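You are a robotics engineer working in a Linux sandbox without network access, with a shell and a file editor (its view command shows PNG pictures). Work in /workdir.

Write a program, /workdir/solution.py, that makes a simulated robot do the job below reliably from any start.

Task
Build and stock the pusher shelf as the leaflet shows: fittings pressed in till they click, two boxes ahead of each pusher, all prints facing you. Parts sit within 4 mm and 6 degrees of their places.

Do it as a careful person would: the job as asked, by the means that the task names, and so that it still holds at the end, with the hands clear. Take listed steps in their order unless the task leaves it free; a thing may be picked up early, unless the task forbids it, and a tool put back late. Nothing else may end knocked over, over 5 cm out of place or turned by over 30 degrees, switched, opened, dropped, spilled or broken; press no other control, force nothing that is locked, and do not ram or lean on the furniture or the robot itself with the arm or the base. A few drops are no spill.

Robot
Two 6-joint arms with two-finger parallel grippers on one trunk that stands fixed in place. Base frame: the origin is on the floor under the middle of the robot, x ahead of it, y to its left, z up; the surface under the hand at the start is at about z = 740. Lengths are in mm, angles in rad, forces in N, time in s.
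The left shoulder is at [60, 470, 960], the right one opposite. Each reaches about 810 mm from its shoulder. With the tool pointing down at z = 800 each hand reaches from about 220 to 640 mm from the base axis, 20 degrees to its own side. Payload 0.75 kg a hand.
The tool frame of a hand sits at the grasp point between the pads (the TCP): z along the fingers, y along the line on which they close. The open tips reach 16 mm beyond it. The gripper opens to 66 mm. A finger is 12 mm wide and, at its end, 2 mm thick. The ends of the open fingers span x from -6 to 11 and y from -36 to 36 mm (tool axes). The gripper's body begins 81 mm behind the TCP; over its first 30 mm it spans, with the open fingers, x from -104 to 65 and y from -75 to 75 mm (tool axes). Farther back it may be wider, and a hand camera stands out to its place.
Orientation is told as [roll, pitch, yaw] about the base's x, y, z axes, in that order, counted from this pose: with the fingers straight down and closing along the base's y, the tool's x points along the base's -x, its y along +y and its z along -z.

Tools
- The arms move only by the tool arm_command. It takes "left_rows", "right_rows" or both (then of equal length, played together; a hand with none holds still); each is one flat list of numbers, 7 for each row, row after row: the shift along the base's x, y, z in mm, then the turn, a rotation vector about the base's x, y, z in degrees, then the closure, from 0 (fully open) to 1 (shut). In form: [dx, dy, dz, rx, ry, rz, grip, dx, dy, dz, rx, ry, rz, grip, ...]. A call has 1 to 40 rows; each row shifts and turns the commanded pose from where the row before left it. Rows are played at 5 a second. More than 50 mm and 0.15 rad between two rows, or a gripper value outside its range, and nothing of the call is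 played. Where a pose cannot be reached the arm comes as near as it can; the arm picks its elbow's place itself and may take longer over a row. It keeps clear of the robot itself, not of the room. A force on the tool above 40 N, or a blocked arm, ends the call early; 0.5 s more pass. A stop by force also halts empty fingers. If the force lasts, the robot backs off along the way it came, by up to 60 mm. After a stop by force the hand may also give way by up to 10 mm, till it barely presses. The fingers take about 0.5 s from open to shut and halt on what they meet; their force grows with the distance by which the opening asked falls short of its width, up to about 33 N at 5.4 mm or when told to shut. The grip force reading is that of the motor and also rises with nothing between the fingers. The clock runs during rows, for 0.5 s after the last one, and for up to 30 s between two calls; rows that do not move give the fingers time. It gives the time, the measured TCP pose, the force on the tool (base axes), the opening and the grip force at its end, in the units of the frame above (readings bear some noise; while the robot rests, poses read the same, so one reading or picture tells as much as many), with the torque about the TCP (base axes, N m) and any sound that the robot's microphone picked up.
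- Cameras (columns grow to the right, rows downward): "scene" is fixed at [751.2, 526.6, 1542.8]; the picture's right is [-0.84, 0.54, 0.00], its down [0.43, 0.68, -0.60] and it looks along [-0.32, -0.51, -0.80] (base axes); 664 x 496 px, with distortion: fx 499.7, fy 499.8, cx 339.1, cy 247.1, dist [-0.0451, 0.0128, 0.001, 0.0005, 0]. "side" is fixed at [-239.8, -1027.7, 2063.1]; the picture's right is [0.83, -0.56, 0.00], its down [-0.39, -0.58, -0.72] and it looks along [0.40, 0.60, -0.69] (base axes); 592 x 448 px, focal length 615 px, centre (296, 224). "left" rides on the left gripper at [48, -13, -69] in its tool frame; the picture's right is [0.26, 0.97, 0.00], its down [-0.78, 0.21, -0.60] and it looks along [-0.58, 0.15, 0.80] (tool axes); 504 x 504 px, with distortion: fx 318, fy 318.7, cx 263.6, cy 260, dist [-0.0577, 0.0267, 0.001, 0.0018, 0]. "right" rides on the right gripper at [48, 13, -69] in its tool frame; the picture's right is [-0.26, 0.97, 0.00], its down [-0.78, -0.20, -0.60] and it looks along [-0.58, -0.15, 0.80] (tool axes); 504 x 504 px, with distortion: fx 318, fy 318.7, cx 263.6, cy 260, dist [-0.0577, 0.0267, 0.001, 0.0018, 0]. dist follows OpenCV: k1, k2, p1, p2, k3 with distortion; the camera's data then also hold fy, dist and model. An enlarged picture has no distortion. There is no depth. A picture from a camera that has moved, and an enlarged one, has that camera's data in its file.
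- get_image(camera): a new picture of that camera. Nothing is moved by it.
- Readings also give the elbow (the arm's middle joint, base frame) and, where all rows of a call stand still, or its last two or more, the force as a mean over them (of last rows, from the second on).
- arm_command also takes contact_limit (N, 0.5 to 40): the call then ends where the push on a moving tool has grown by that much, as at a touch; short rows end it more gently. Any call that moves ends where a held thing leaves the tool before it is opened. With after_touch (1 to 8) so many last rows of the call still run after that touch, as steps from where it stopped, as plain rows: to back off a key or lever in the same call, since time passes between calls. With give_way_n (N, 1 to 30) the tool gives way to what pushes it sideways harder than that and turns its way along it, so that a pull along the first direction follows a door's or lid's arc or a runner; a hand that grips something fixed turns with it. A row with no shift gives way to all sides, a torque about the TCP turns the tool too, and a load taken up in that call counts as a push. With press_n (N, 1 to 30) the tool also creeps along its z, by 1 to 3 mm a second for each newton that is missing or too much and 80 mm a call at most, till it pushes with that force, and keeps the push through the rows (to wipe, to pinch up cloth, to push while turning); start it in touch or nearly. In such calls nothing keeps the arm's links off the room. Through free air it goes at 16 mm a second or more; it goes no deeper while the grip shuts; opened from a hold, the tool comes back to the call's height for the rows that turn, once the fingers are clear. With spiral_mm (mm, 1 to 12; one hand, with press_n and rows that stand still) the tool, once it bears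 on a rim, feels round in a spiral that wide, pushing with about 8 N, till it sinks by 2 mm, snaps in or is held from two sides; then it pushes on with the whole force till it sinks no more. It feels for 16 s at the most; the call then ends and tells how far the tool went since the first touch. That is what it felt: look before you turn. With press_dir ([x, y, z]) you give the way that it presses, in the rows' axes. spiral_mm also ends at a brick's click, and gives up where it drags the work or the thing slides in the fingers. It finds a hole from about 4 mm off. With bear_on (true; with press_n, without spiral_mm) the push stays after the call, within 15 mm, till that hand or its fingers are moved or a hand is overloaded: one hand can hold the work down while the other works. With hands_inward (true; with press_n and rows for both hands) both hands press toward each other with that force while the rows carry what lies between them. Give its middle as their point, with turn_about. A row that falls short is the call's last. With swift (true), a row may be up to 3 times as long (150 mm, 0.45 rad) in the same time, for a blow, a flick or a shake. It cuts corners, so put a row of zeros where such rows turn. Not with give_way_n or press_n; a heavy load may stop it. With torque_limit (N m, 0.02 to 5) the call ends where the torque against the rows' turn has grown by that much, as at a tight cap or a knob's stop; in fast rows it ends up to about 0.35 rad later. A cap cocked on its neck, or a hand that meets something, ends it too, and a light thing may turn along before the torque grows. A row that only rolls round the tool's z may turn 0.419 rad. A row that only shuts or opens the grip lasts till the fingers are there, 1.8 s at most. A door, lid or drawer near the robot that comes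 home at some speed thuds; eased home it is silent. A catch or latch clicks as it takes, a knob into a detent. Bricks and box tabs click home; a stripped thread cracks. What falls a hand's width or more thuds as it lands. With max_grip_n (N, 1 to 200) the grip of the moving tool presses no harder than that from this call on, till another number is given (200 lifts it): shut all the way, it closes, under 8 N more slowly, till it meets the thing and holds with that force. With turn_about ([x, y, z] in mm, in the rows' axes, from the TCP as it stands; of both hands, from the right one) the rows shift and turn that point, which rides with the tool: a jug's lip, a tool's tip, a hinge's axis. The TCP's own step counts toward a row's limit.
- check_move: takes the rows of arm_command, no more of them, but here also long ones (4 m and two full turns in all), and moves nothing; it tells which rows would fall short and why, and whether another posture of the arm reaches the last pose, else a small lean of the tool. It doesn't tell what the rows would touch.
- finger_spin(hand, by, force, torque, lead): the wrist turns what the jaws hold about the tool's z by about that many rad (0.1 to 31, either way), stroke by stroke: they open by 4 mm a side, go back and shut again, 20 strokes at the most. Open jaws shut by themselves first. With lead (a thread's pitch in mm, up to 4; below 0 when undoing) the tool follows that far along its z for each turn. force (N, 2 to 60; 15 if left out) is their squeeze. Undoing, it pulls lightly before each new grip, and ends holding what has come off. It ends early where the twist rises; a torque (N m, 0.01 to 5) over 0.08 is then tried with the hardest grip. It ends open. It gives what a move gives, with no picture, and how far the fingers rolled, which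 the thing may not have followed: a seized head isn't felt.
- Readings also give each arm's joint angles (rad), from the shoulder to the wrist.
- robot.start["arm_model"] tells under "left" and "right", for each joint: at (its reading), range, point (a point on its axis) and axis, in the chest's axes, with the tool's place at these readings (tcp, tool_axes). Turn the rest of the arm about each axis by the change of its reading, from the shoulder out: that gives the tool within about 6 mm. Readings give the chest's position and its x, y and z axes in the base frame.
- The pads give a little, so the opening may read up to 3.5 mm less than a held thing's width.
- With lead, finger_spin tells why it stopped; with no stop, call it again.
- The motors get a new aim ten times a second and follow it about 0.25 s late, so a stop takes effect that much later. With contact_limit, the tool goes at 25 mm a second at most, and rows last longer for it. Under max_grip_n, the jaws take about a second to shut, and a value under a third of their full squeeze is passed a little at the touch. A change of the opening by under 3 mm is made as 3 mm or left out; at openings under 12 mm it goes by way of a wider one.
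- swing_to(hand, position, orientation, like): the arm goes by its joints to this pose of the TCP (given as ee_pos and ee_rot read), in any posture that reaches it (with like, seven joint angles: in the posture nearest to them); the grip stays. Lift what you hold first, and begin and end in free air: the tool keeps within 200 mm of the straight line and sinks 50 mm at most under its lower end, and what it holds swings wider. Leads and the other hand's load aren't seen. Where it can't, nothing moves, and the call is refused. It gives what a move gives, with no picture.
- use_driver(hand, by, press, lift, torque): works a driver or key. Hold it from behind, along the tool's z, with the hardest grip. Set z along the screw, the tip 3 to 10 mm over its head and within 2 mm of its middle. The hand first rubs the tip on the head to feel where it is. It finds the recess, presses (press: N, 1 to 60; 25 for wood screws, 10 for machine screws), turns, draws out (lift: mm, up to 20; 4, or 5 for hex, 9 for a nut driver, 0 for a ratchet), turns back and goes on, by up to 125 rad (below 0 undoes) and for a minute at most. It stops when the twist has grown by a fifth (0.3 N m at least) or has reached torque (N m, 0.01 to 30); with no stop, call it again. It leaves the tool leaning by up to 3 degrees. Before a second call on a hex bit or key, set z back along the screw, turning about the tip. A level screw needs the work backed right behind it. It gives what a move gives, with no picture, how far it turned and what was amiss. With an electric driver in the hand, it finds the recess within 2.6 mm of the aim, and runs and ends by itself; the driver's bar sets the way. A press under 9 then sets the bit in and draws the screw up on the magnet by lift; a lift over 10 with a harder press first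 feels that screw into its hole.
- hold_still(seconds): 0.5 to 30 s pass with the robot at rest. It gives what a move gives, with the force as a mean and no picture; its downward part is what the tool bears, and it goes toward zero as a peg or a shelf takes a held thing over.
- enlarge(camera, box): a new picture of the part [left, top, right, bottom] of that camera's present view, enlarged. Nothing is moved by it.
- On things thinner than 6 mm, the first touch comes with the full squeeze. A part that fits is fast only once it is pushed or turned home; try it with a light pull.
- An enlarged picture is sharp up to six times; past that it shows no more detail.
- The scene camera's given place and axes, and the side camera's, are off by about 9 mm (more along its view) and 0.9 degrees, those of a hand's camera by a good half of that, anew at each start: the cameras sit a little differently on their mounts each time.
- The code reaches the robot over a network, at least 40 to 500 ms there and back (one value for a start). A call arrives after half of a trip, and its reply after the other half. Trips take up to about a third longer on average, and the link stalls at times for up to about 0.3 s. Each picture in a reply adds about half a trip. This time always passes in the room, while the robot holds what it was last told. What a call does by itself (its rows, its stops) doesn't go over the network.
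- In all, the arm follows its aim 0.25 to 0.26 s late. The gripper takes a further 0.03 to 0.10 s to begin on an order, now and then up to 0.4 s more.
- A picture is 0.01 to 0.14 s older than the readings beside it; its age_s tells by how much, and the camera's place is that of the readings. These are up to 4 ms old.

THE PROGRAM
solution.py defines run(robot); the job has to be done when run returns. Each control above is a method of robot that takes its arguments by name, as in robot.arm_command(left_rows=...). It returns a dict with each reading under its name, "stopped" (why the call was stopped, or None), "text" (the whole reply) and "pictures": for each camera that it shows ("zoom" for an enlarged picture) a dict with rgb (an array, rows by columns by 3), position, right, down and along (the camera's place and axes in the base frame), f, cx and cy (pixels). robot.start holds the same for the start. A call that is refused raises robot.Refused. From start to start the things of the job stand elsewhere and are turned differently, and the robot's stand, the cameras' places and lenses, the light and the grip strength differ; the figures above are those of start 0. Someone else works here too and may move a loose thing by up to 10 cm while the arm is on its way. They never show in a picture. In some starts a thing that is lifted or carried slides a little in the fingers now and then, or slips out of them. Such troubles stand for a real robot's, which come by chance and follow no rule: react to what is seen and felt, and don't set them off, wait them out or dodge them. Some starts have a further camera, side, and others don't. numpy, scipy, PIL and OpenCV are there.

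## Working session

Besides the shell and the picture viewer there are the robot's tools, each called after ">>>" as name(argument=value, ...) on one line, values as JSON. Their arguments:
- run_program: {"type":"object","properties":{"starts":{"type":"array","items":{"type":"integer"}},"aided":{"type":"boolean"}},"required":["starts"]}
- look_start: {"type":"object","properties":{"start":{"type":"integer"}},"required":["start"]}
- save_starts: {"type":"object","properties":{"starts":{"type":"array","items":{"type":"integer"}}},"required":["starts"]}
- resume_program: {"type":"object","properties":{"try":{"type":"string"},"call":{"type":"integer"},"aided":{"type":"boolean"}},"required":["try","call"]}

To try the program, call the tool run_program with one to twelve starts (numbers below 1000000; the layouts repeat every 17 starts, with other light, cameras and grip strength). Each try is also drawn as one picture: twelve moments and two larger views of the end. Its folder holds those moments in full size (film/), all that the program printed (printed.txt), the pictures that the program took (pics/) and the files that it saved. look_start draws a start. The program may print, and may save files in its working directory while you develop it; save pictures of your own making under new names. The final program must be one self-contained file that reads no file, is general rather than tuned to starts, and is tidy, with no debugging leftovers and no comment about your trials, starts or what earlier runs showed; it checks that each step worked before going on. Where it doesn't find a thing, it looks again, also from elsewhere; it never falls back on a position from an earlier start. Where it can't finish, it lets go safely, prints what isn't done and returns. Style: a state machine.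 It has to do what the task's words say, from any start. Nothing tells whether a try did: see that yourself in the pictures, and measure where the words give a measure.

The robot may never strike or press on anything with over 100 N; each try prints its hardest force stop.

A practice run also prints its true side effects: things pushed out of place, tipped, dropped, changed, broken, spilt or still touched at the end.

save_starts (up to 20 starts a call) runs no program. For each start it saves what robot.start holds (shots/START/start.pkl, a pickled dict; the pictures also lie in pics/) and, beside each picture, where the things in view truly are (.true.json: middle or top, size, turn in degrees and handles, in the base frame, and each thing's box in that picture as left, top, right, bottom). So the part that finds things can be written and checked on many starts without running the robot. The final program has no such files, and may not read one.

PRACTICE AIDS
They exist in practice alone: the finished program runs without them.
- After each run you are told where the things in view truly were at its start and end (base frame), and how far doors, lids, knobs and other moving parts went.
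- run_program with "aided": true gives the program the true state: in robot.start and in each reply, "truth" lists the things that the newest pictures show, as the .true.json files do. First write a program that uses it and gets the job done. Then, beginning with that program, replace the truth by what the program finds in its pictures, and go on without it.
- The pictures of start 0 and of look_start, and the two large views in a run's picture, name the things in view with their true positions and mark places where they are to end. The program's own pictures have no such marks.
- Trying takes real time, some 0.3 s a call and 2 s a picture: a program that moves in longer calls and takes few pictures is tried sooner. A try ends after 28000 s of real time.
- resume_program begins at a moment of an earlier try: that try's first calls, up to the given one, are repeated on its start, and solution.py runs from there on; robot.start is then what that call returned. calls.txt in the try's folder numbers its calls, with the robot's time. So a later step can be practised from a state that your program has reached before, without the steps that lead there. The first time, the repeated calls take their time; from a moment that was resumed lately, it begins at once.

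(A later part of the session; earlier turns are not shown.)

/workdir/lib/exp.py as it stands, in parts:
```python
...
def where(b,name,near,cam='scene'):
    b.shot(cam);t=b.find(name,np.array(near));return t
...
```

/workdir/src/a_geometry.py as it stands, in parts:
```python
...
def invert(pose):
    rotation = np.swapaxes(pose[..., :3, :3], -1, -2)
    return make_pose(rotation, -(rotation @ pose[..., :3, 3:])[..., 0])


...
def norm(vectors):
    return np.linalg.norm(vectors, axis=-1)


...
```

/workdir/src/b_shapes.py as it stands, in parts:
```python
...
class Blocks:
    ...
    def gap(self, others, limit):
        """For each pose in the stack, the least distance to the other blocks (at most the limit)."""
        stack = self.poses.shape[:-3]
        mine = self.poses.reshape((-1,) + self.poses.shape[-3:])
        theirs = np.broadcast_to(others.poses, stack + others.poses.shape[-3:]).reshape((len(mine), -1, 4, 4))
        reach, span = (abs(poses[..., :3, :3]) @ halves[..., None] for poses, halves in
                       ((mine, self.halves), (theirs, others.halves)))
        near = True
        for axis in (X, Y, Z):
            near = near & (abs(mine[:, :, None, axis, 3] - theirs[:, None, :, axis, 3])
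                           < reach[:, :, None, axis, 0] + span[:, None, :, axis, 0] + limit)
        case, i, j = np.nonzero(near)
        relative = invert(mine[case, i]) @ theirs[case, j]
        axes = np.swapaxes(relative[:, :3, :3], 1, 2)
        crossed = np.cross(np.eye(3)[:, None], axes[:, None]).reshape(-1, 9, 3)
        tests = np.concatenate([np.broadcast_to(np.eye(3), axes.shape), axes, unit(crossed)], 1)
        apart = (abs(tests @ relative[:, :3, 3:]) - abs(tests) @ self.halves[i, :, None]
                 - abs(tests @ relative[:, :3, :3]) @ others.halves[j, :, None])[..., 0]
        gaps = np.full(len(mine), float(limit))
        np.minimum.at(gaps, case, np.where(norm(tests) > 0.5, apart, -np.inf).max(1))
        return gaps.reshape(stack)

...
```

```bash
cd /workdir; cat src/d_arm.py src/e_plan.py
```

```text
# -------------------------------------------------------------------------------------------------- arms

Load = namedtuple("Load", "thing grip pose")
LEVER = np.array([1, 1, 1, 200, 200, 200])


class Link:
    """The robot's controls, with its newest readings and what it has heard."""

    def __init__(self, robot):
        self.robot = robot
        self.readings = dict(robot.start)
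        self.clicks = 0

    def call(self, control, **arguments):
        reply = getattr(self.robot, control)(**arguments)
        self.readings.update(reply)
        self.clicks += any(sound in str(reply.get("heard")) for sound in ("snap", "click"))
        return reply


class Arm:
    """One arm.  Its joints and its tool are the true ones: the readings plus the calibrated offsets."""

    PLAY = np.array([4, 12, 7, 3, 2, 5]) * 1e-3
    STIFFNESS = np.array([200.0, 265.0, 227.0, 40.0, 37.0, 25.0])

    def __init__(self, link, side):
        self.link, self.side = link, side
        self.offsets = np.zeros(6)
        self.lead = np.zeros(6)
        self.closure = 0.0
        self.load = None
        along = unit(np.array([-0.577, 0.1526 * SIGN[side], 0.8024]))
        right = unit(np.array([0.1526 * SIGN[side], 0.577, 0.0]))
        self.mount = make_pose(np.array([right, np.cross(along, right), along]).T, [47.9, -12.7 * SIGN[side], -69.1])

    def reading(self, name):
        return np.array(self.link.readings[f"{self.side}_{name}"], float)

    @property
    def joints(self):
        rotation = Rotation.from_euler("xyz", self.reading("ee_rot")).as_matrix()
        return solve_joints(self.side, make_pose(rotation, self.reading("ee_pos")) @ TOOL_DOWN) + self.offsets

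    @property
    def tool(self):
        return tool_pose(self.side, self.joints)

    @property
    def width(self):
        return float(self.reading("width"))

    @property
    def holding(self):
        """Whether the fingers still have the width of their load between them."""
        return self.load is not None and max(0.6, self.load.grip.width - 4) < self.width < self.load.grip.width + 3

    def blocks(self, joints=None):
        """The arm with its load, now or at other joint angles."""
        joints = self.joints if joints is None else joints
        body = arm_blocks(self.side, joints, self.width)
        return body + self.load.thing.shape.hull.at(tool_pose(self.side, joints) @ self.load.pose) if self.load else body

    def send(self, rows, **options):
        """Plays rows of shifts and turns; a stop or a lost load is trouble."""
        for first in range(0, len(rows), 40):
            flat = [float(value) for row in rows[first:first + 40] for value in (*row, self.closure)]
            stopped = self.link.call("arm_command", **{f"{self.side}_rows": flat}, **options)["stopped"]
            if self.load:
                self.load.thing.pose = self.tool @ self.load.pose
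                if not self.holding:
                    raise Trouble(f"the {self.load.thing.kind} has left the {self.side} hand")
            if stopped:
                raise Trouble(f"the {self.side} arm was stopped: {stopped}")

    def rows(self, path, stride):
        """Rows that lead through the joint angles of a path, none longer than the stride."""
        rows = []
        for start, end in zip(path, path[1:]):
            for count in itertools.count(1):
                poses = tool_pose(self.side, np.linspace(start, end, count + 1) - self.offsets)
                steps = difference(poses[:-1], poses[1:])
                if norm(steps[:, :3]).max() <= stride and norm(steps[:, 3:]).max() <= min(0.14, stride / 200):
                    break
            rows += list(steps / [1, 1, 1, DEG, DEG, DEG])
        return rows

    def follow(self, path, stride=45.0):
        """Moves through joint angles, leading each joint by the play that it has to take up."""
        start = self.joints
        change = path[-1] - start
        wanted = np.sign(change) * self.PLAY * 0.8 - self.lead
        extra = np.where((abs(change) > 0.0008) & (wanted * change > 0), wanted, 0)
        self.send(self.rows([start, *(np.array(path) + extra)], stride))
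        moved = self.joints - start
        self.lead = np.where(abs(moved) > 0.003, np.sign(moved) * self.PLAY,
                             np.clip(self.lead + change + extra - moved, -self.PLAY, self.PLAY))

    def go_straight(self, goal, stride=20.0, tolerance=4.0):
        """Moves the tool in a straight line, and once more if it has come to rest too far off."""
        for _ in range(2):
            gap = difference(self.tool, goal)
            path = solve_joints(self.side, between(self.tool, goal, int(norm(gap * LEVER) / stride) + 1))
            if joint_room(path[1:]).min() < -0.15:
                raise Trouble(f"the {self.side} arm cannot reach that far")
            self.follow(path[1:], stride * 1.2)
            if norm(difference(self.tool, goal)[:3]) < tolerance:
                break

    def home_in(self, goal, point=TIP, tolerance=0.7, tries=7):
        """Brings a point of the tool frame, and the yaw, to their goal; gives what is left.

        Small errors are taken up by the wrist and the shoulder alone, as the other joints stick.
        """
        for attempt in itertools.count():
            error = difference(self.tool @ shift(*point), goal @ shift(*point))[[0, 1, 2, 5]] * [1, 1, 1, 70]
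            if abs(error).max() < tolerance or attempt == tries:
                return error[:3]
            short = 0.35 * error[Z] * (error[Z] < -2.5)
            if norm(error[:2]) > 3:
                change = solve_joints(self.side, shift(z=-short) @ goal) - self.joints
            else:
                slopes = jacobian(self.side, self.joints, point)[[0, 1, 2, 5]] * [[1], [1], [1], [70]]
                used, wanted = ([1, 3, 4, 5], [0, 1, 2, 3]) if not -0.3 < error[Z] < tolerance else ([3, 4, 5], [0, 1, 3])
                change = np.zeros(6)
                change[used] = np.linalg.solve(slopes[wanted][:, used], (error - [0, 0, short, 0])[wanted])
            self.follow([self.joints + change], 8.0)

    def push(self, force, point=TIP):
        """Leans on a point with this much more downward force, giving each joint its share."""
        torques = jacobian(self.side, self.joints, point)[Z] * -force / 1000
        self.send(self.rows([self.joints, self.joints + torques / self.STIFFNESS], 4.0))

    def open_to(self, width):
        closure = float(np.clip(1 - width / FULL_OPENING, 0, 1))
        if closure != self.closure:
            self.closure = closure
            self.send([np.zeros(6)])

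    def take(self, thing, grip):
        """Shuts the fingers on a thing, which they centre and square up between them."""
        self.open_to(0)
        seen = difference(invert(grip.pose) @ shift(*apply(grip.pose, TIP)),
                          invert(self.tool) @ thing.pose @ shift(*apply(grip.pose, TIP)))
        self.load = Load(thing, grip, shift(*TIP) @ twist(seen * [1, 0, 1, 0, 1, 0]) @ shift(*-TIP) @ invert(grip.pose))
        if not self.holding:
            raise Trouble(f"the {self.side} hand has missed the {thing.kind}")

    def let_go(self, play):
        self.load = None
        self.open_to(self.width + play)


# ---------------------------------------------------------------------------------------------- planning

BUILDER, HELPER = "right", "left"
OTHER = {"left": "right", "right": "left"}
HOME = {side: solve_joints(side, shift(330, 400 * SIGN[side], 1040) @ TOOL_DOWN) for side in SIGN}
FACING_ROBOT = -90 * DEG
UNFIT = -1000.0

Leg = namedtuple("Leg", "side grip target")
Plan = namedtuple("Plan", "score thing step legs")


def raised(side, tool, height):
    """A tool pose lifted, and drawn toward the shoulder as far as the arm's length demands."""
    wrist = apply(tool, (0, 0, -HAND_LENGTH)) + (0, 0, height) - SHOULDER[side]
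    excess = np.maximum(norm(wrist[..., :2]) - np.sqrt(590.0 ** 2 - wrist[..., Z] ** 2), 0)
    return shift(*np.moveaxis(-excess[..., None] * unit(wrist[..., :2]), -1, 0), height) @ tool


def levelled(tools):
    """Tool poses rolled about the fingertips until these are at one height, and kept above the table."""
    roll = np.arctan(tools[..., Z, Y] / np.minimum(tools[..., Z, Z], -1e-6))
    tips = tools @ shift(*TIP) @ turn(X, -roll)
    return shift(z=np.maximum(TABLE - 1 - tips[..., Z, 3] + 4.8 * abs(tips[..., Z, X]), 0)) @ tips @ shift(*-TIP)


def one_grip(family, index):
    return family._replace(pose=family.pose[index], merit=family.merit[index])


class World:
    """Where everything is, and what the arms can do among it."""

    def __init__(self, arms):
        self.arms = arms
        self.deck = self.stand = None
        self.things = []
        self.seats = {}
        self.bounds = np.array([[200.0, -520.0], [850.0, 580.0]])
        self.random = np.random.default_rng(0)

    @property
    def loose(self):
        """The parts that are still to be built in and that no hand holds."""
        held = [arm.load.thing for arm in self.arms.values() if arm.load]
        wanted = {step.kind for step in STEPS}
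        return [thing for thing in self.things if thing.kind in wanted and thing not in (*self.seats, *held)]

    def carry_seated(self):
        for thing, seat in self.seats.items():
            thing.pose = self.deck.pose @ seat

    def obstacles(self, *left_out):
        """The things, and what may stand beyond them to either side."""
        held = [arm.load.thing for arm in self.arms.values() if arm.load]
        (_, right), (_, left) = self.bounds
        beyond = blocks(BLACK, (200, 1000, right - 400, right - 45, TABLE, TABLE + 90),
                        (200, 1000, left + 45, left + 400, TABLE, TABLE + 40))
        return join([thing.hull for thing in self.things if thing not in (*left_out, *held)]) + beyond

    # -- single poses and ways between them

    def rate(self, side, ways, opening, obstacles, touched=None):
        """How good each way (a row of tool poses) is: the room around the hand, in the joints, and little lean."""
        joints = solve_joints(side, ways)
        room = joint_room(joints).min(1)
        scores = np.full(len(ways), UNFIT)
        fit_ones = np.flatnonzero((room > 0) & (ways[:, :, Z, Z].max(1) < -0.6))
        body = arm_blocks(side, joints[fit_ones], opening)
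        gap = body.gap(obstacles, 8).min(1, initial=8)
        clear = (gap > 0.5) & (HAND.at(ways[fit_ones]).gap(TABLE_TOP + self.deck.hull, 6).min(1, initial=6) > 5)
        if touched:
            clear &= body.gap(touched, 2).min(1, initial=2) > 1
        lean = np.arccos(-ways[fit_ones, -1, Z, Z].clip(-1, 1))
        scores[fit_ones] = np.where(clear, 4 * np.sqrt(abs(gap)) + 20 * np.minimum(room[fit_ones], 0.3) - 7 * lean, UNFIT)
        return scores

    def route(self, arm, goal):
        """Joint angles that lead the arm clear of everything to its goal, or None."""
        side, start = arm.side, arm.joints
        obstacles = self.obstacles() + TABLE_TOP + self.arms[OTHER[side]].blocks().grown(20)
        ends = arm.blocks(np.array([start, goal])).gap(obstacles, 25)
        lifted = [[solve_joints(side, raised(side, tool_pose(side, end), height)) for height in (0, 40, 90, 150)]
                  for end in (start, goal)]
        ways = [[start, first, last, goal] for first, last in itertools.product(*lifted)]
        ways += [[start, first, via, last, goal] for first, last in itertools.product(lifted[0][1:], lifted[1][1:])
                 for via in (HOME[side], (HOME[side] + (first + last) / 2) / 2)]
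        for way in sorted(ways, key=lambda way: norm(np.diff(way, axis=0) * [3, 3, 3, 1, 1, 0.5]).sum()):
            joints = np.concatenate([np.linspace(a, b, int(abs(b - a).max() / 0.03) + 2) for a, b in zip(way, way[1:])])
            tips = apply(tool_pose(side, joints), TIP)
            needed = np.minimum(18, np.minimum(ends[0] - 3 + 0.25 * norm(tips - tips[0]), ends[1] - 3 + 0.25 * norm(tips - tips[-1])))
            if joint_room(np.array(way[1:-1])).min() > -0.15 and (arm.blocks(joints).gap(obstacles, 20) >= needed).all():
                return [b for a, b in zip(way, way[1:]) if abs(b - a).max() > 1e-4] or [goal]
        return None

    def viewpoint(self, arm, target, azimuth, elevation, distance, roll=0.0, points=None, also=None):
        """Joint angles from which the hand's camera sees the target about as asked, and sees these points."""
        tried = np.array(list(itertools.product((0, -15, 15, -30, 30, -50, 50), (0, -10, 10, -20, 20), (0, -50, 50, 110), (0, -35, 35))))
        azimuths, elevations, distances, rolls = (tried + (azimuth, elevation, distance, roll)).T
        cameras = (shift(*target) @ turn(Z, azimuths * DEG) @ turn(Y, elevations * DEG) @ shift(x=-distances)
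                   @ turn(X, rolls * DEG) @ turn(Y, -18 * DEG) @ make_pose([[0, 0, 1], [1, 0, 0], [0, 1, 0]], (0, 0, 0)))
        joints = solve_joints(arm.side, cameras @ invert(arm.mount))
        costs = norm(tried * [1, 1.3, 0.25, 0.6])
        also = also or join([])
        obstacles = self.obstacles() + TABLE_TOP + also.grown(15)
        best, least = None, np.inf
        for k in (k for k in np.argsort(costs) if joint_room(joints[k]) > 0.08):
            if costs[k] >= least:
                break
            if arm.blocks(joints[k]).gap(obstacles, 31) > 30:
                hidden = 0
                if points is not None:
                    rays = points - cameras[k, :3, 3]
                    scene = join([thing.parts for thing in self.things]) + also
                    hidden = (scene.trace(cameras[k, :3, 3], unit(rays))[0] < norm(rays) - 3).mean()
                if costs[k] + 120 * hidden < least:
                    best, least = joints[k], costs[k] + 120 * hidden
        return best

    def touch(self, thing, point):
        """The best pose for the shut fingertips to press on a point of a thing."""
        place = apply(thing.pose, point)
        toward = np.arctan2(*(place - SHOULDER[BUILDER])[1::-1])
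        way, lean, spin = np.array(list(itertools.product((0, -30, 30), range(0, 46, 5), range(0, 360, 20)))).T * DEG
        tips = turn(Z, toward + way) @ turn(Y, -lean) @ turn(Z, spin) @ TOOL_DOWN
        tools = shift(*place[:2], place[Z] + 4.8 * abs(tips[:, Z, X])) @ tips @ shift(*-TIP)
        under = copy.copy(thing)
        under.pose = shift(z=-4) @ thing.pose
        scores = self.rate(BUILDER, np.stack([shift(z=30) @ tools, tools], 1), 0, self.obstacles(thing, self.deck), under.hull)
        scores -= 8 * lean + 0.5 * abs(solve_joints(BUILDER, tools)[:, 5] - self.arms[BUILDER].joints[5])
        if scores.max() < UNFIT / 2:
            raise Trouble(f"the {thing.kind} cannot be reached to press it")
        return tools[scores.argmax()]

    # -- grips

    def pick_scores(self, side, thing, pose, wanted=None):
        """For each family of grips, how well each (wanted) one takes the thing at this pose."""
        scores, obstacles = [], self.obstacles(thing)
        for k, family in enumerate(GRIPS[thing.kind]):
            tools = pose @ family.pose
            chosen = (abs(tools[:, Z, Y]) < 0.2) & (tools[:, Z, Z] < -0.6) & (True if wanted is None else wanted[k] > UNFIT / 2)
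            ways = shift(z=np.array([50, 22, 0])) @ levelled(tools[chosen])[:, None]
            scores.append(np.full(len(tools), UNFIT))
            scores[k][chosen] = family.merit[chosen] + self.rate(side, ways, family.opening, obstacles, thing.shape.hull.at(pose))
        return scores

    def seat_scores(self, thing, step, flip):
        """The same for bringing the thing to its seat."""
        poses = self.deck.pose @ way_in(step) @ turn(Z, flip)
        lane = [other for other, seat in self.seats.items() if step.kind in BOX_LOOKS and abs(seat[X, 3] - step.seat[X, 3]) < 5]
        obstacles = self.obstacles(thing, self.deck, *lane)
        scores = [np.full(len(family.pose), UNFIT) for family in GRIPS[thing.kind]]
        for k, family in enumerate(GRIPS[thing.kind][:2 if thing.kind == "track" else 1]):
            scores[k] = family.merit + self.rate(BUILDER, poses @ family.pose[:, None], family.width + 7, obstacles)
        return scores

    @staticmethod
    def best_grip(thing, *score_lists):
        sums = [sum(scores) for scores in zip(*score_lists)]
        k = int(np.argmax([scores.max() for scores in sums]))
        return sums[k].max(), one_grip(GRIPS[thing.kind][k], sums[k].argmax())

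    @staticmethod
    def good_grips(thing, scores, count):
        ranked = sorted(((score, k, i) for k, family in enumerate(scores) for i, score in enumerate(family)
                         if score > UNFIT / 2), reverse=True)
        return [(score, one_grip(GRIPS[thing.kind][k], i)) for score, k, i in ranked[:count]]

    # -- whole transfers

    def spots(self, thing, keep_out, order):
        """Free places on the table where the thing could lie as it does now, the best by an order first."""
        places = self.random.uniform([*self.bounds[0], -np.pi], [*self.bounds[1], np.pi], (5000, 3))
        rest = max(thing.shape.rests, key=lambda rest: rest[Z, :3] @ thing.pose[Z, :3])
        poses = on_table(*places.T) @ rest
        hulls = thing.shape.hull.at(poses)
        corners = np.array([apply(poses, corner)[:, :2] for corner in thing.shape.hull.corners().reshape(-1, 3)])
        inside = ((corners >= self.bounds[0]) & (corners <= self.bounds[1])).all((0, 2))
        gap = hulls.gap(self.obstacles(thing) + keep_out, 45)
        costs = order(places[:, :2]) - 2 * gap
        return [poses[k] for k in np.argsort(costs) if inside[k] and gap[k] > 18]

    def plan_by_table(self, thing, picks, seats, keep_out=None):
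        """Puts the thing down where the builder can take it for its seat; without seats, just out of the way."""
        best = Plan(UNFIT, thing, None, [])
        for side in (side for side in SIGN if max(map(np.max, picks[side])) > UNFIT / 2):
            taker = BUILDER if seats else side

            def order(places):
                return (sum(np.maximum(norm(places - SHOULDER[hand][:2]), 520) for hand in (side, taker))
                        + 0.2 * norm(places - thing.pose[:2, 3]))

            tested = 0
            for pose in self.spots(thing, keep_out or join([]), order)[:250]:
                score, grip = self.best_grip(thing, picks[side], self.pick_scores(side, thing, pose, picks[side]))
                if seats and score > best.score:
                    score = min(score, max(self.best_grip(thing, seat, self.pick_scores(taker, thing, pose, seat))[0] for seat in seats))
                if score > best.score:
                    best = Plan(score, thing, None, [Leg(side, grip, pose)])
                tested += best.score > UNFIT / 2
                if tested > 60:
                    break
        return best

    def meeting(self, thing, grips):
        """The best pose in the air for the thing to pass between hands with these grips, and its score."""
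        left, right = (grips[side].pose[:3, Z] for side in ("left", "right"))
        down, across = unit(left + right), unit(right - left)
        upright = make_pose([np.cross(across, -down), across, -down], (0, 0, 0))
        middle = np.mean([apply(grip.pose, TIP) for grip in grips.values()], 0)
        x, y, yaw, pitch, roll = np.array(list(itertools.product(
            (380, 470), (-40, 40), (-0.7, -0.35, 0, 0.35, 0.7), (0, -0.35, -0.7), (-0.4, 0, 0.4)))).T
        poses = shift(x, y, TABLE + 190) @ turn(Z, yaw) @ turn(Y, pitch) @ turn(X, roll) @ upright @ shift(*-middle)
        joints = {side: solve_joints(side, (poses @ grip.pose)[:, None] @ shift(z=np.array([0, -70]))) for side, grip in grips.items()}
        room = np.minimum(*(joint_room(way).min(1) for way in joints.values()))
        for k in (k for k in np.argsort(-room)[:6] if room[k] > 0.05):
            bodies = [arm_blocks(side, joints[side][k, 0], grips[side].opening) for side in SIGN]
            if (bodies[0].gap(bodies[1], 8) > 7
                    and (bodies[0] + bodies[1] + thing.shape.hull.at(poses[k])).gap(self.obstacles(thing), 26) > 25):
                return 20 * min(room[k], 0.3), poses[k]
        return UNFIT, None

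    def handovers(self, thing, giver, held, taken):
        """Ways to pass the thing from one of the held grips to one of the taken ones: score, both grips, pose."""
        pairs = []
        for (first, give), (second, take) in itertools.product(held, taken):
            if -0.5 < give.pose[:3, Z] @ take.pose[:3, Z] < 0.62 and norm(apply(give.pose, TIP) - apply(take.pose, TIP)) > 25:
                pairs.append((first + second, give, take))
        found = []
        for score, give, take in sorted(pairs, key=lambda pair: -pair[0])[:400]:
            hands = [(fingers(grip.opening) + HAND).at(grip.pose) for grip in (give, take)]
            gap = hands[0].gap(hands[1], 25)
            if gap > 10:
                room, pose = self.meeting(thing, {giver: give, OTHER[giver]: take})
                if pose is not None:
                    found.append((score + room + 0.3 * gap - 13.5, give, take, pose))
                if len(found) > 12:
                    break
        return found

    def plan_by_hand(self, thing, step, picks, seat, flip):
        """Passes the thing from the helper to the builder; if need be from the builder to the helper first."""
        target = step.seat @ turn(Z, flip)
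        finals = self.good_grips(thing, seat, 40)
        plans = [Plan(score, thing, step, [Leg(HELPER, give, pose), Leg(BUILDER, take, target)]) for score, give, take, pose
                 in self.handovers(thing, HELPER, self.good_grips(thing, picks[HELPER], 80), finals)]
        if not plans and max(map(np.max, picks[BUILDER])) > UNFIT / 2:
            every = self.good_grips(thing, [family.merit + self.random.uniform(8, 14, len(family.merit))
                                            for family in GRIPS[thing.kind]], 400)
            for score, middle, take, second in self.handovers(thing, HELPER, every, finals[:10]):
                plans += [Plan(min(score, other) - 5, thing, step,
                               [Leg(BUILDER, give, first), Leg(HELPER, middle, second), Leg(BUILDER, take, target)])
                          for other, give, _, first in self.handovers(thing, BUILDER, self.good_grips(thing, picks[BUILDER], 40), [(12, middle)])]
        return max(plans, key=lambda plan: plan.score, default=Plan(UNFIT, thing, step, []))

    def plan_part(self, steps, things, direct_only=False):
        """The best plan to bring one of the things toward the seat of one of the steps."""
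        flips = (0, np.pi) if things[0].kind in REVERSIBLE else (0,)
        seats = [(step, flip, self.seat_scores(things[0], step, flip)) for step in steps for flip in flips]
        seats = [entry for entry in seats if max(map(np.max, entry[2])) > UNFIT / 2]
        picks = {thing: {side: self.pick_scores(side, thing, thing.pose) for side in SIGN} for thing in things}
        plans = [Plan(UNFIT, None, None, [])]
        for thing, (step, flip, seat) in itertools.product(things, seats):
            score, grip = self.best_grip(thing, picks[thing][BUILDER], seat)
            plans.append(Plan(score, thing, step, [Leg(BUILDER, grip, step.seat @ turn(Z, flip))]))
        for thing in sorted(things, key=lambda thing: -max(map(np.max, picks[thing][HELPER] + picks[thing][BUILDER]))):
            if direct_only or not seats or max(plan.score for plan in plans) > 14:
                break
            first = [entry for entry in seats if entry[0] is seats[0][0]]
            if thing.pose[Z, Z] > 0.9 and thing.kind not in IN_STAND:
                plan = self.plan_by_table(thing, picks[thing], [seat for _, _, seat in first])
                plans.append(plan._replace(score=plan.score - 4 - 10 * thing.moves))
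            if max(plan.score for plan in plans) < 14:
                for step, flip, seat in first:
                    plan = self.plan_by_hand(thing, step, picks[thing], seat, flip)
                    plans.append(plan._replace(score=plan.score - 4))
        best = max(plans, key=lambda plan: plan.score)
        return best if best.score > UNFIT / 2 else None

    # -- the deck's place

    @staticmethod
    def stretch(deck_poses):
        """How far the builder has to reach for the far side of the deck."""
        return norm(apply(deck_poses, (DIVIDER_X[0], -10, 0))[..., :2] - SHOULDER[BUILDER][:2])

    @property
    def deck_is_placed(self):
        return (self.stretch(self.deck.pose) < 655 and abs(wrap(yaw_of(self.deck.pose) - FACING_ROBOT)) < 4 * DEG
                and self.deck.hull.gap(self.stand.hull, 20) > 8)

    def deck_way(self):
        """Poses that slide and turn the deck to a place within reach; for each, the things in its way."""
        (x, y), yaw = self.deck.pose[:2, 3], yaw_of(self.deck.pose)
        angle = wrap(FACING_ROBOT - yaw)
        hull = self.deck.shape.hull
        fixed = join([thing.hull for thing in self.things if thing.kind in ("stand", "leaflet")])
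        loose = [thing for thing in self.loose if thing.kind not in IN_STAND]
        grid = np.array(list(itertools.product(np.arange(380, 660, 12.0), np.arange(-240, 140, 15.0))))
        goals = on_table(*grid.T, FACING_ROBOT)
        ends = grid[(self.stretch(goals) < 642) & (hull.at(goals).gap(fixed, 25) > 22)]
        pivots = np.array([[x, y]])
        if abs(angle) > 12 * DEG:
            turning = hull.at(on_table(grid[:, :1], grid[:, 1:], yaw + np.linspace(0, angle, 9))).gap(fixed, 30).min(1)
            pivots = np.concatenate([pivots, grid[turning > min(12, turning.max() - 2)]])

        def way(pivot, end):
            marks = np.array([(x, y, yaw), (*pivot, yaw), (*pivot, yaw + angle), (*end, yaw + angle)])
            marks = marks[[0, 3]] if len(pivots) == 1 else marks
            return on_table(*np.concatenate([marks[:1]] + [np.linspace(a, b, int(norm((b - a) * [1, 1, 145]) / 12) + 2)[1:]
                                                            for a, b in zip(marks, marks[1:])]).T)

        def length(pivot, end):
            return norm(pivot - (x, y)) + norm(end - pivot) + 0.8 * max(self.stretch(on_table(*end, FACING_ROBOT)), 600)

        options = [(pivot, end) for pivot in pivots for end in sorted(ends, key=lambda end: length(pivot, end))[:60 // len(pivots) + 2]]
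        best, least = None, np.inf
        for pivot, end in sorted(options, key=lambda option: length(*option))[:300]:
            poses = way(pivot, end)
            swept = hull.at(poses)
            gaps = swept.gap(fixed, 8)
            if length(pivot, end) < least and gaps.min() >= min(7, gaps[0] - 1):
                gaps = np.array([swept.gap(thing.hull, 14) for thing in loose])
                blocked = gaps < np.minimum(13, gaps[:, :1] - 1)
                cost = length(pivot, end) + sum((50 if thing.kind == "track" else 110) * row.any() for thing, row in zip(loose, blocked))
                if cost < least:
                    best, least = (poses, [[loose[i] for i in np.flatnonzero(column)] for column in blocked.T]), cost
        if best is None:
            raise Trouble("there is no room to bring the deck within reach")
        return best

    def plan_stroke(self, poses):
        """The hand and grip that take the deck farthest along these poses, and the poses that they manage."""
        family, = GRIPS["deck"]
        riders = join([thing.shape.hull.at(seat) for thing, seat in self.seats.items()])
        usable = np.flatnonzero((fingers(family.opening) + HAND).at(family.pose).gap(riders, 3) > 2)
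        ways = poses @ family.pose[usable, None]
        obstacles, plans = self.obstacles(self.deck, *self.seats), []
        for side in SIGN:
            counts = np.cumprod(joint_room(solve_joints(side, ways)) > 0.05, 1).sum(1)
            scores = 14 * counts / len(poses) + family.merit[usable] * 1.5
            for k in (k for k in np.argsort(-scores)[:25] if counts[k] >= min(4, len(poses))):
                way = np.concatenate([shift(z=40) @ ways[k, :1], ways[k, :counts[k]]])
                score = scores[k] + 0.5 * self.rate(side, way[None], family.opening, obstacles)[0]
                plans.append(Plan(score, self.deck, None, [Leg(side, one_grip(family, usable[k]), poses[:counts[k]])]))
        return max((plan for plan in plans if plan.score > UNFIT / 4), key=lambda plan: plan.score, default=None)

    def plan_deck(self, track_steps):
        """What to do next to get the deck to its place: slide it, or clear its way."""
        poses, blockers = self.deck_way()
        free = next((k for k, things in enumerate(blockers) if things), len(poses))
        in_the_way = list(dict.fromkeys(thing for things in blockers for thing in things))
        tracks = [thing for thing in in_the_way if thing.kind == "track"]
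        plan = tracks and self.plan_part(track_steps, tracks, direct_only=True)
        if plan and plan.score > 16:
            return plan
        if free == len(poses) or (free > 4 and in_the_way[0] in tracks):
            return self.plan_stroke(poses[:free])
        swept = join([self.deck.hull.at(pose @ invert(self.deck.pose)).grown(8) for pose in (*poses[::2], poses[-1])])
        for thing in in_the_way:
            plan = self.plan_by_table(thing, {side: self.pick_scores(side, thing, thing.pose) for side in SIGN}, None, swept)
            if plan.score > UNFIT / 2:
                return plan
        return self.plan_stroke(poses[:free]) if free > 2 else None
```

```bash
cd /workdir; for f in dev/lib.py dev/log.py dev/collect.py dev/t2.py dev/t3.py dev/t4.py dev/tplan.py; do echo "### $f"; cat $f; done
```

```text
### dev/lib.py
import sys,pickle,glob,json,os,time
sys.path.insert(0,'/workdir/tmp')
from mont import mont
for _f in sorted(glob.glob('/workdir/src/*.py')): exec(compile(open(_f).read(),_f,'exec'))
np.set_printoptions(suppress=True,precision=2,linewidth=170)
def calls(run):
    if not os.path.isdir(run): run=sorted(glob.glob(f'/workdir/runs/*{run}'))[-1]
    f=open(run+'/calls.pkl','rb');out=[]
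    while True:
        try: n,kw,r=pickle.load(f)
        except Exception: return out
        for p in r.get('pictures',{}).values(): p['rgb']=cv2.imdecode(p['rgb'],1)
        out.append((n,kw,r))
def bgr(rgb,g=0.75): return (255*(rgb[:,:,::-1]/255.)**g).astype(np.uint8)
def truths(st):
    out={}
    for f in glob.glob(f'/workdir/shots/{st}/pics/*.true.json'):
        for t in json.load(open(f))['things']: out[t['name'],tuple(t['centre'])]=t
    return list(out.values())
class FakeRobot:
    def __init__(s,start): s.start=start
def replay(run):
    """yields (index, name, kw, reply, link, arms) with the link's readings kept up to date"""
    C=calls(run);link=Link(FakeRobot(C[0][2]));arms={s:Arm(link,s) for s in SIGN}
    for i,(n,kw,r) in enumerate(C):
        link.readings.update(r);yield i,n,kw,r,link,arms
KIND={'deck':'deck','track':'track','divider':'divider','fence':'fence','strip':'strip','eye':'teal','neck':'purple','hand':'orange'}
def true_thing(t):
    kind=[v for k,v in KIND.items() if k in t['name']][0];c=t['centre'];R=turn(Z,t['yaw']*DEG)
    if kind=='divider' and t['tilt']>45: P=shift(*c)@R@turn(Y,98.4*DEG)@shift(z=-22)
    elif kind=='track': P=shift(c[0],c[1],t['foot_top_z'][0])@R
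    else: P=shift(*c)@R@shift(z=-t['size'][2]/2)
    return Thing(kind,P)
def overlay(v,things,k=1,around=(),mask=False):
    im=cv2.resize(bgr(v.image),None,fx=k,fy=k,interpolation=cv2.INTER_CUBIC)
    if mask:
        m=cv2.resize(v.free,None,fx=k,fy=k,interpolation=cv2.INTER_NEAREST);cs,_=cv2.findContours(m,cv2.RETR_LIST,cv2.CHAIN_APPROX_SIMPLE);cv2.drawContours(im,cs,-1,(255,0,255),1)
    scene=join([t.parts for t in (*things,*around)])+TABLE_TOP+v.others
    for t in things:
        a,b,st=t.outline(v,scene)
        for a,b,s in zip(v.project(apply(t.pose,a)),v.project(apply(t.pose,b)),norm(st)):
            a,b=(a+.5)*k-.5,(b+.5)*k-.5
            cv2.line(im,tuple(((a*.8+b*.2)*16).astype(int)),tuple(((b*.8+a*.2)*16).astype(int)),(0,255,0) if s>.4 else (0,0,255),1,cv2.LINE_AA,4)
    return im
def load_survey():
    O=pickle.load(open('/workdir/tmp/survey.pkl','rb'));R={}
    for st,(V,D) in O.items():
        L=[]
        for d in V:
            v=View.__new__(View);v.__dict__.update(d);v.image=v.image.astype(np.float32);L.append(v)
        R[st]=(L,D)
    return R
def centre(t): return t.hull.corners().mean((0,1))
def err(t,T):
    c=[u for u in T if u.kind==t.kind]
    if not c: return None
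    u=min(c,key=lambda u:norm(centre(u)-centre(t)));d=difference(u.pose,t.pose);a=norm(d[3:])
    if t.kind in BOX_LOOKS or t.kind in('divider','fence'): a=min(a,norm(difference(u.pose@turn(Z,np.pi),t.pose)[3:]))
    return centre(t)-centre(u),a/DEG
def crop(v,t,around=(),k=3,size=300,plain=False):
    im=overlay(v,[] if plain else [t],k,around);p=v.project(t.hull.corners().reshape(-1,3));c=(p.min(0)+p.max(0))/2*k;r=(p.max(0)-p.min(0)).max()/2*k+16
    return cv2.resize(cv2.getRectSubPix(im,(int(2*r),int(2*r)),tuple(map(float,c))),(size,size),interpolation=cv2.INTER_AREA)
def align(K,T):
    """moves the true things into the frame of the found ones"""
    A=[];B=[]
    for k in K:
        c=[u for u in T if u.kind==k.kind]
        if c:
            u=min(c,key=lambda u:norm(centre(u)-centre(k)))
            if norm(centre(u)-centre(k))<25: A.append(centre(u)[:2]);B.append(centre(k)[:2])
    A,B=np.array(A),np.array(B);a,b=A-A.mean(0),B-B.mean(0);th=np.arctan2((a[:,0]*b[:,1]-a[:,1]*b[:,0]).sum(),(a*b).sum())
    G=shift(*B.mean(0))@turn(Z,th)@shift(*-A.mean(0))
    for t in T: t.pose=G@t.pose
    return G
### dev/log.py


import pickle as _pickle, time as _time, traceback as _tb
class _Logger:
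    def __init__(s, robot):
        s.r = robot; s.start = robot.start; s.Refused = robot.Refused; s.n = 0; s.f = open('calls.pkl', 'wb')
        s.put(('start', {}, robot.start))
    def put(s, item):
        name, kw, r = item; r = dict(r)
        if 'pictures' in r:
            r['pictures'] = {k: dict(p, rgb=cv2.imencode('.png', p['rgb'])[1]) for k, p in r['pictures'].items() if name in ('start', 'get_image', 'enlarge')}
        _pickle.dump((name, kw, r), s.f); s.f.flush()
    def __getattr__(s, name):
        def f(**kw):
            r = getattr(s.r, name)(**kw); s.n += 1; s.put((name, kw, r)); return r
        return f
_run = run
def run(robot):
    _run(_Logger(robot))
### dev/collect.py


def aim(arm, eye, target, spin=0.0, height=-0.3):
    along = unit(np.array(target, float) - eye)
    start = turn(Z, spin)[:3, :3] @ TOOL_DOWN[:3, :3]
    ray = arm.mount[:3, :3] @ unit(np.array([0, height, 1.0]))
    rotation = Rotation.align_vectors([along], [start @ ray])[0].as_matrix() @ start
    return make_pose(rotation, eye - rotation @ arm.mount[:3, 3])

SURVEY = [((260, 330, 1130), (350, 310), 0), ((430, 400, 1130), (600, 350), 0), ((480, 250, 1120), (650, 150), -20),
          ((470, 330, 1000), (540, 0), -85), ((560, 200, 1040), (500, 0), -135), ((300, 100, 1100), (330, 60), -30), ((280, 80, 1030), (540, 0), 25)]
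def survey_pose(arm, eye, target, spin):
    s = SIGN[arm.side]
    return aim(arm, np.array(eye) * [1, s, 1], (target[0], target[1] * s, TABLE), spin * s * DEG)

def run(robot):
    link = Link(robot)
    arms = {s: Arm(link, s) for s in SIGN}
    home = lambda s: solve_joints(s, shift(330, 400 * SIGN[s], 1050) @ TOOL_DOWN)
    for s, a in arms.items():
        a.follow([home(s)])
    for s, a in arms.items():
        a.follow([solve_joints(s, shift(560, 220 * SIGN[s], 1050) @ turn(Y, -45 * DEG) @ TOOL_DOWN)])
        for w in (40, 16):
            a.open_to(w); link.call('get_image', camera=s)
        a.open_to(66)
        for eye, target, spin in SURVEY:
            q = solve_joints(s, survey_pose(a, eye, target, spin))
            if not a.follow([q]): print('stopped', link.readings['stopped'])
            link.call('get_image', camera=s)
        a.follow([home(s)])
    link.call('get_image', camera='scene')
### dev/t2.py
exec(open('/workdir/dev/lib.py').read())
OUT={}
for st in range(9):
    W={s:{} for s in SIGN};V=[]
    for i,n,kw,r,link,arms in replay(f'039_start{st}'):
        if n!='get_image' or kw['camera'] not in SIGN: continue
        a=arms[kw['camera']];v=View(r['pictures'][a.side],a)
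        if len(W[a.side])<2:
            W[a.side][v]=a.width
            if len(W[a.side])==2: calibrate_mount(a,W[a.side])
        else: V.append(v)
    T=list(map(true_thing,truths(st)))
    t0=time.time();CV=V[2:7]+V[9:]
    deck=calibrate_on_deck(arms,{v:p for v in CV for p in Chart([v],(330,-300),(800,320)).search('slab',np.eye(4),1)})
    fit(V,[deck],*calibration(arms,V,[deck],0.5),(5,3,3));K=[deck]
    print(st,'deck',err(deck,T)[0][:2],end=' ')
    chart=Chart([v.without(K) for v in V],(190,-520),(850,580))
    for kind,n in (('stand',1),('teal',2),('purple',2),('orange',2)):
        F=sorted(candidates(chart,kind,SHAPES[kind].rests[:1],n+2),key=lambda f:-f[0]);c=0
        for s,t in F:
            if c<n and t.hull.gap(join([k.hull for k in K]),5)>-2: K.append(t);c+=1
    t1=time.time();m=fit(V,K,*calibration(arms,V,K,0.5),(8,5,3,3))
    E=np.array([err(t,T)[0][:2] for t in K if t.kind!='stand'])
    print('%.1f %.1f'%(t1-t0,time.time()-t1),len(K),round(share(m),2),'mean',E.mean(0),'sd',E.std(0),arms['left'].offsets/DEG,arms['right'].offsets/DEG)
    OUT[st]=([(v.__dict__|{'image':v.image.astype(np.uint8)}) for v in V],[(t.kind,t.pose) for t in K])
pickle.dump(OUT,open('/workdir/tmp/survey.pkl','wb'))
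### dev/t3.py
exec(open('/workdir/dev/lib.py').read())
S=load_survey();ims=[];lab=[]
for st in eval(sys.argv[1]):
    V,K=S[st];K=[Thing(*k) for k in K];T=list(map(true_thing,truths(st)));t0=time.time();align(K,T)
    chart=Chart([v.without(K) for v in V],(190,-520),(850,580));F=[]
    for kind,n,cnt in (('track',1,10),('divider',2,10)):
        for s,t in candidates(chart,kind,SHAPES[kind].rests[:n],cnt):
            e=err(t,T);F.append((s,likeness(best_views(chart.views,t),t),t,norm(e[0])<9 and e[1]<6,norm(e[0])))
    o=[];C=[]
    for s,l,t,ok,e in sorted(F,key=lambda f:-f[0]*f[1]):
        dup=[c for c in C if t.hull.gap(c.hull,5)<-3]
        if not dup:
            C.append(t)
            if len(C)<10: o.append('%s%d/%d%s'%(t.kind[0],100*s,100*l,'*%d'%e if ok else ''))
            if (s*l>.25)!=ok and len(ims)<12:
                ims+=[crop(v,t,size=250) for v in best_views(chart.views,t)[:3]];lab+=['%d %d/%d %s'%(st,100*s,100*l,ok)]*3
    print(st,'%.0f'%(time.time()-t0),*o)
if ims: mont(ims,'/workdir/tmp/a.png',6,labels=lab)
### dev/t4.py
exec(open('/workdir/dev/lib.py').read())
S=load_survey();ims=[]
V,K=S[5]
# corners picked in the 380 px montage of start 5 (views 2 and 6)
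obs={2:[(656,None)],}
k=504/380
P={'tl':[(2,(1033-760,352)),(6,(556-380,738-380))],'bl':[(2,(1036-760,170)),(6,(641-380,641-380)),(1,(529-380,184))],'br':[(9,(720-380*0,0))]}
for n,o in list(P.items())[:2]:
    A=np.zeros((3,3));b=np.zeros(3)
    for i,p in o:
        r=V[i].rays(np.array([p])*k)[0];M=np.eye(3)-np.outer(r,r);A+=M;b+=M@V[i].pose[:3,3]
    print(n,np.linalg.solve(A,b))
for lean in (30,35,40,45):
  for W,H in((420,297),(400,300)):
    SHAPES['leaflet']=Shape(blocks(WHITE,(-W/2,W/2,0,1,0,H)).at(turn(X,-lean*DEG)),'pale');o=[]
    for st in (0,2,5,7):
        V,K=S[st];K=[Thing(*k) for k in K];d=K[0].pose[:2,3]
        chart=Chart([v.without(K) for v in V],(d[0]+60,d[1]-200),(d[0]+330,d[1]+200));best=(0,)
        for p in [on_table(x,d[1]+y,a*DEG) for x in np.arange(100,280,30)+d[0] for y in (-80,0,80) for a in (-90,)][:0]+chart.search('leaflet',np.eye(4),4):
            t=Thing('leaflet',on_table(*p[:2,3],-np.pi/2+wrap(2*(yaw_of(p)+np.pi/2))/2));s=share(settle(best_views(chart.views,t,5),t,reaches=(20,12,7,4,3)))
            if s>best[0]: best=(round(s,2),(t.pose[:2,3]).round(),round(yaw_of(t.pose)/DEG))
        o.append(best)
    print(lean,W,H,*o)
### dev/tplan.py
exec(open('/workdir/dev/lib.py').read())
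class DArm:
    def __init__(s,side): s.side=side;s.load=None;s.joints=HOME[side];s.width=66;s.mount=Arm(None,side).mount
    blocks=Arm.blocks
def world(st):
    w=World({s:DArm(s) for s in SIGN});T=[t for t in map(true_thing,truths(st))]
    f=[t for t in T if t.kind=='fence'][0];w.stand=Thing('stand',f.pose@invert(IN_STAND['fence']));w.deck=[t for t in T if t.kind=='deck'][0]
    T+=[w.stand,Thing('flag',w.stand.pose@IN_STAND['flag'])]
    c=np.concatenate([t.hull.corners().reshape(-1,3) for t in T])[:,:2];w.bounds=np.array([c.min(0),c.max(0)])
    T.append(Thing('leaflet',on_table(max(w.stand.pose[0,3]+35+330,w.deck.hull.corners()[...,0].max()+60),w.deck.pose[1,3],-np.pi/2)));w.things=T
    for k in BOX_LOOKS:
        if sum(t.kind==k for t in T)<2: print('missing',k)
    return w
def lean(T): return round(np.arccos(-T[2,2].clip(-1,1))/DEG)
def simulate(st):
    w=world(st);todo=list(STEPS);out=[];t0=time.time()
    for it in range(45):
        if not todo: break
        steps=[s for s in todo if s.stage==todo[0].stage];things=[t for t in w.loose if t.kind==steps[0].kind]
        if not things: todo=todo[len(steps):];continue
        try: p=w.plan_part(steps,things) if w.deck_is_placed else w.plan_deck([s for s in todo if s.kind=='track'])
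        except Trouble as e: out.append(str(e));break
        if not p: out.append('FAIL '+(steps[0].name if w.deck_is_placed else 'deck'));break
        L=p.legs
        if p.thing is w.deck:
            out.append('DECK%s(%d,%d,%d)'%(L[0].side[0],*L[0].target[-1][:2,3],yaw_of(L[0].target[-1])/DEG));w.deck.pose=L[0].target[-1];w.carry_seated()
        elif p.step is None: out.append('%s>%s%d'%(p.thing.kind[:2],L[0].side[0],p.score));p.thing.pose=L[0].target;p.thing.moves+=1
        else:
            out.append('%s%s%d/%d'%(p.thing.kind[:2],'H'*(len(L)-1)+('p' if p.thing.kind=='track' and L[-1].grip.width<9 else ''),p.score,lean(w.deck.pose@L[-1].target@L[-1].grip.pose)))
            for o,seat in w.seats.items():
                if o.kind==p.thing.kind and o.kind in BOX_LOOKS: w.seats[o]=shift(y=28)@seat
            w.seats[p.thing]=L[-1].target;w.carry_seated();todo.remove(p.step)
            if p.thing.kind=='track':
                try: out[-1]+='t%d'%lean(w.touch(p.thing,(0,0,9.4)))
                except Trouble: out[-1]+='NOTOUCH'
    print(st,'%.0fs'%(time.time()-t0),*out,flush=True)
if __name__=='__main__':
    for st in eval(sys.argv[1]): simulate(st)
```

View /workdir/start0/pics/000_scene.png

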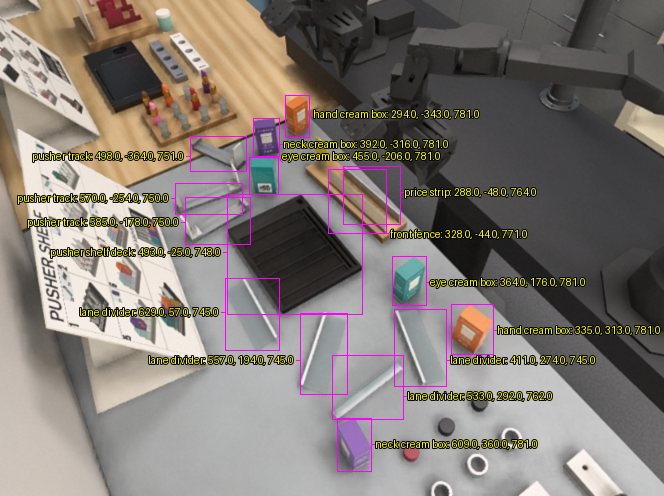

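```bash
cd /workdir; python3 - <<'E'
import re
s=open('src/b_shapes.py').read()
s=s.replace("""        mine = self.poses.reshape((-1,) + self.poses.shape[-3:])
        theirs = np.broadcast_to(others.poses, stack + others.poses.shape[-3:]).reshape((len(mine), -1, 4, 4))
""","""        mine = self.poses.reshape((int(np.prod(stack)),) + self.poses.shape[-3:])
        theirs = np.broadcast_to(others.poses, (len(mine),) + others.poses.shape)
""")
s=s.replace("np.where(norm(tests) > 0.5, apart, -np.inf).max(1))","np.where(norm(tests) > 0.5, apart, -np.inf).max(1))")
open('src/b_shapes.py','w').write(s)
E
time python3 dev/tplan.py "range(3)"
```

```text
0 2s tr>r27 te>r34 DECKr(476,-75,-90) tr33/0t5 trp32/0t10 trp29/8t20 di>l15 di24/30 diH18/30 diH19/30 FAIL divider 4
1 4s trp20/30t40 or>r30 DECKl(501,35,-88) trp23/23t30 tr>r19 te>r34 DECKl(500,-34,-89) DECKr(500,-105,-89) tr>r14 trp28/0t20 di>l19 di30/8 diH18/23 diH22/23 FAIL divider 3
2 1s tr27/8t15 DECKr(564,-88,-160) FAIL deck
real	0m7.313s
user	0m7.040s
sys	0m0.456s
```

```bash
cd /workdir; python3 - <<'E'
s=open('src/b_shapes.py').read()
a=s.index("        mine = self.poses.reshape((int(np.prod");b=s.index("        axes = np.swapaxes(relative")
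s=s[:a]+"""        mine = self.poses.reshape((int(np.prod(stack)),) + self.poses.shape[-3:])
        reach, span = (abs(poses[..., :3, :3]) @ halves[..., None] for poses, halves in
                       ((mine, self.halves), (others.poses, others.halves)))
        near = True
        for axis in (X, Y, Z):
            near = near & (abs(mine[..., axis, 3:] - others.poses[:, axis, 3]) < reach[..., axis, :] + span[:, axis, 0] + limit)
        case, i, j = np.nonzero(near)
        relative = invert(mine[case, i]) @ others.poses[j]
"""+s[b:]
open('src/b_shapes.py','w').write(s)
E
time python3 dev/tplan.py "range(17)"; cat tmp/lay.py | head -40
```

```text
0 2s tr>r27 te>r34 DECKr(476,-75,-90) tr33/0t5 trp32/0t10 trp29/8t20 di>l15 di24/30 diH18/30 diH19/30 FAIL divider 4
1 4s trp20/30t40 or>r30 DECKl(501,35,-88) trp23/23t30 tr>r19 te>r34 DECKl(500,-34,-89) DECKr(500,-105,-89) tr>r14 trp28/0t20 di>l19 di30/8 diH18/23 diH22/23 FAIL divider 3
2 1s tr27/8t15 DECKr(564,-88,-160) FAIL deck
3 3s DECKl(527,8,-90) tr>r33 DECKr(488,-90,-90) tr33/0t5 trp32/0t10 trp28/15t20 diH16/23 diH14/38 diH23/0 diH24/0 FAIL fence
4 2s trp30/0t20 DECKr(560,-143,-90) trp31/0t15 tr>r24 trp28/8t20 di>l18 di32/8 diH18/30 di>l22 di30/8 diH13/30 FAIL fence
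5 0s trp18/38t45 DECKl(580,-14,-88) trp20/30t35 FAIL deck
6 0s trp24/23t30 trp20/30NOTOUCH FAIL deck
7 3s trp27/15t25 trp18/30t30 pu>r34 DECKl(488,60,-85) DECKl(444,-34,-89) trp32/0t5 diH21/23 diH21/8 diH24/0 FAIL divider 1
8 5s trp18/38t40 DECKl(591,21,-3) tr>r17 DECKl(597,-24,-3) trp18/23t30 or>r34 FAIL deck
9 1s trp19/30t35 tr>r23 DECKl(566,-30,-90) trp16/23t30 FAIL deck
10 5s trp26/8t25 tr>r28 pu>r34 DECKr(512,-60,-85) DECKr(488,-90,-89) tr32/0t5 trp32/0t10 diH18/30 diH21/15 diH23/0 FAIL divider 4
11 3s tr>r34 DECKl(536,-15,-90) trp29/8t20 DECKr(500,-105,-90) trp32/0t10 trp29/8t20 diH19/23 diH14/38 diH23/0 diH21/0 FAIL fence
12 1s tr21/15t20 FAIL deck
13 3s te>r34 tr>r21 DECKl(476,-75,-90) tr32/0t5 trp32/0t10 tr>r12 trp26/8t20 diH15/30 di>l16 di21/30 di>l17 di21/30 diH19/0 FAIL fence
14 8s tr>r27 DECKl(598,-10,-146) tr>r32 FAIL deck
15 1s trp23/23t30 trp17/38t45 pu>r34 FAIL deck
16 1s trp29/8t20 DECKr(491,-42,-87) FAIL deck
import json,glob
exec(open('/workdir/tmp/v0.py').read())
def things(st):
    out={}
    for f in glob.glob(f'/workdir/shots/{st}/pics/*.true.json'):
        for t in json.load(open(f))['things']: out[t['name'],tuple(t['centre'])]=t
    return list(out.values())
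COL={'eye':(160,160,0),'neck':(200,0,130),'hand':(0,130,255),'deck':(0,0,0),'track':(100,100,100),'divider':(255,120,0),'fence':(0,160,0),'strip':(0,0,255)}
def lay(st,k=0.36):
    im=np.full((int(640*k),int(1100*k),3),255,np.uint8);px=lambda P:np.c_[(550-P[:,1])*k,(820-P[:,0])*k].astype(np.int32)
    for h in SH: cv2.circle(im,tuple(px(SH[h][None])[0]),int(600*k),(220,220,220),1)
    for t in things(st):
        c=[v for n,v in COL.items() if n in t['name']][0];P=flat(*t['centre'],np.radians(t['yaw']));a,b=np.array(t['size'][:2])/2
        if t['tilt']>45: a=22
        box=lambda x0,x1,y0,y1:px(app(P,np.array([[x0,y0,0],[x1,y0,0],[x1,y1,0],[x0,y1,0.]])))
        cv2.polylines(im,[box(-a,a,-b,b)],True,c,1,cv2.LINE_AA)
        if 'divider' not in t['name']: cv2.polylines(im,[box(-a,a,-b,-b+3)],True,c,2,cv2.LINE_AA)
        if 'fence' in t['name']: cv2.polylines(im,[box(-100,150,-55,15)],True,(0,160,220),1,cv2.LINE_AA)
    cv2.rectangle(im,(0,0),(im.shape[1]-1,im.shape[0]-1),(0,0,0))
    return im
if __name__=='__main__': mont([lay(s) for s in range(17)],'tmp/a.png',4)
real	0m42.386s
user	0m39.885s
sys	0m2.587s
```

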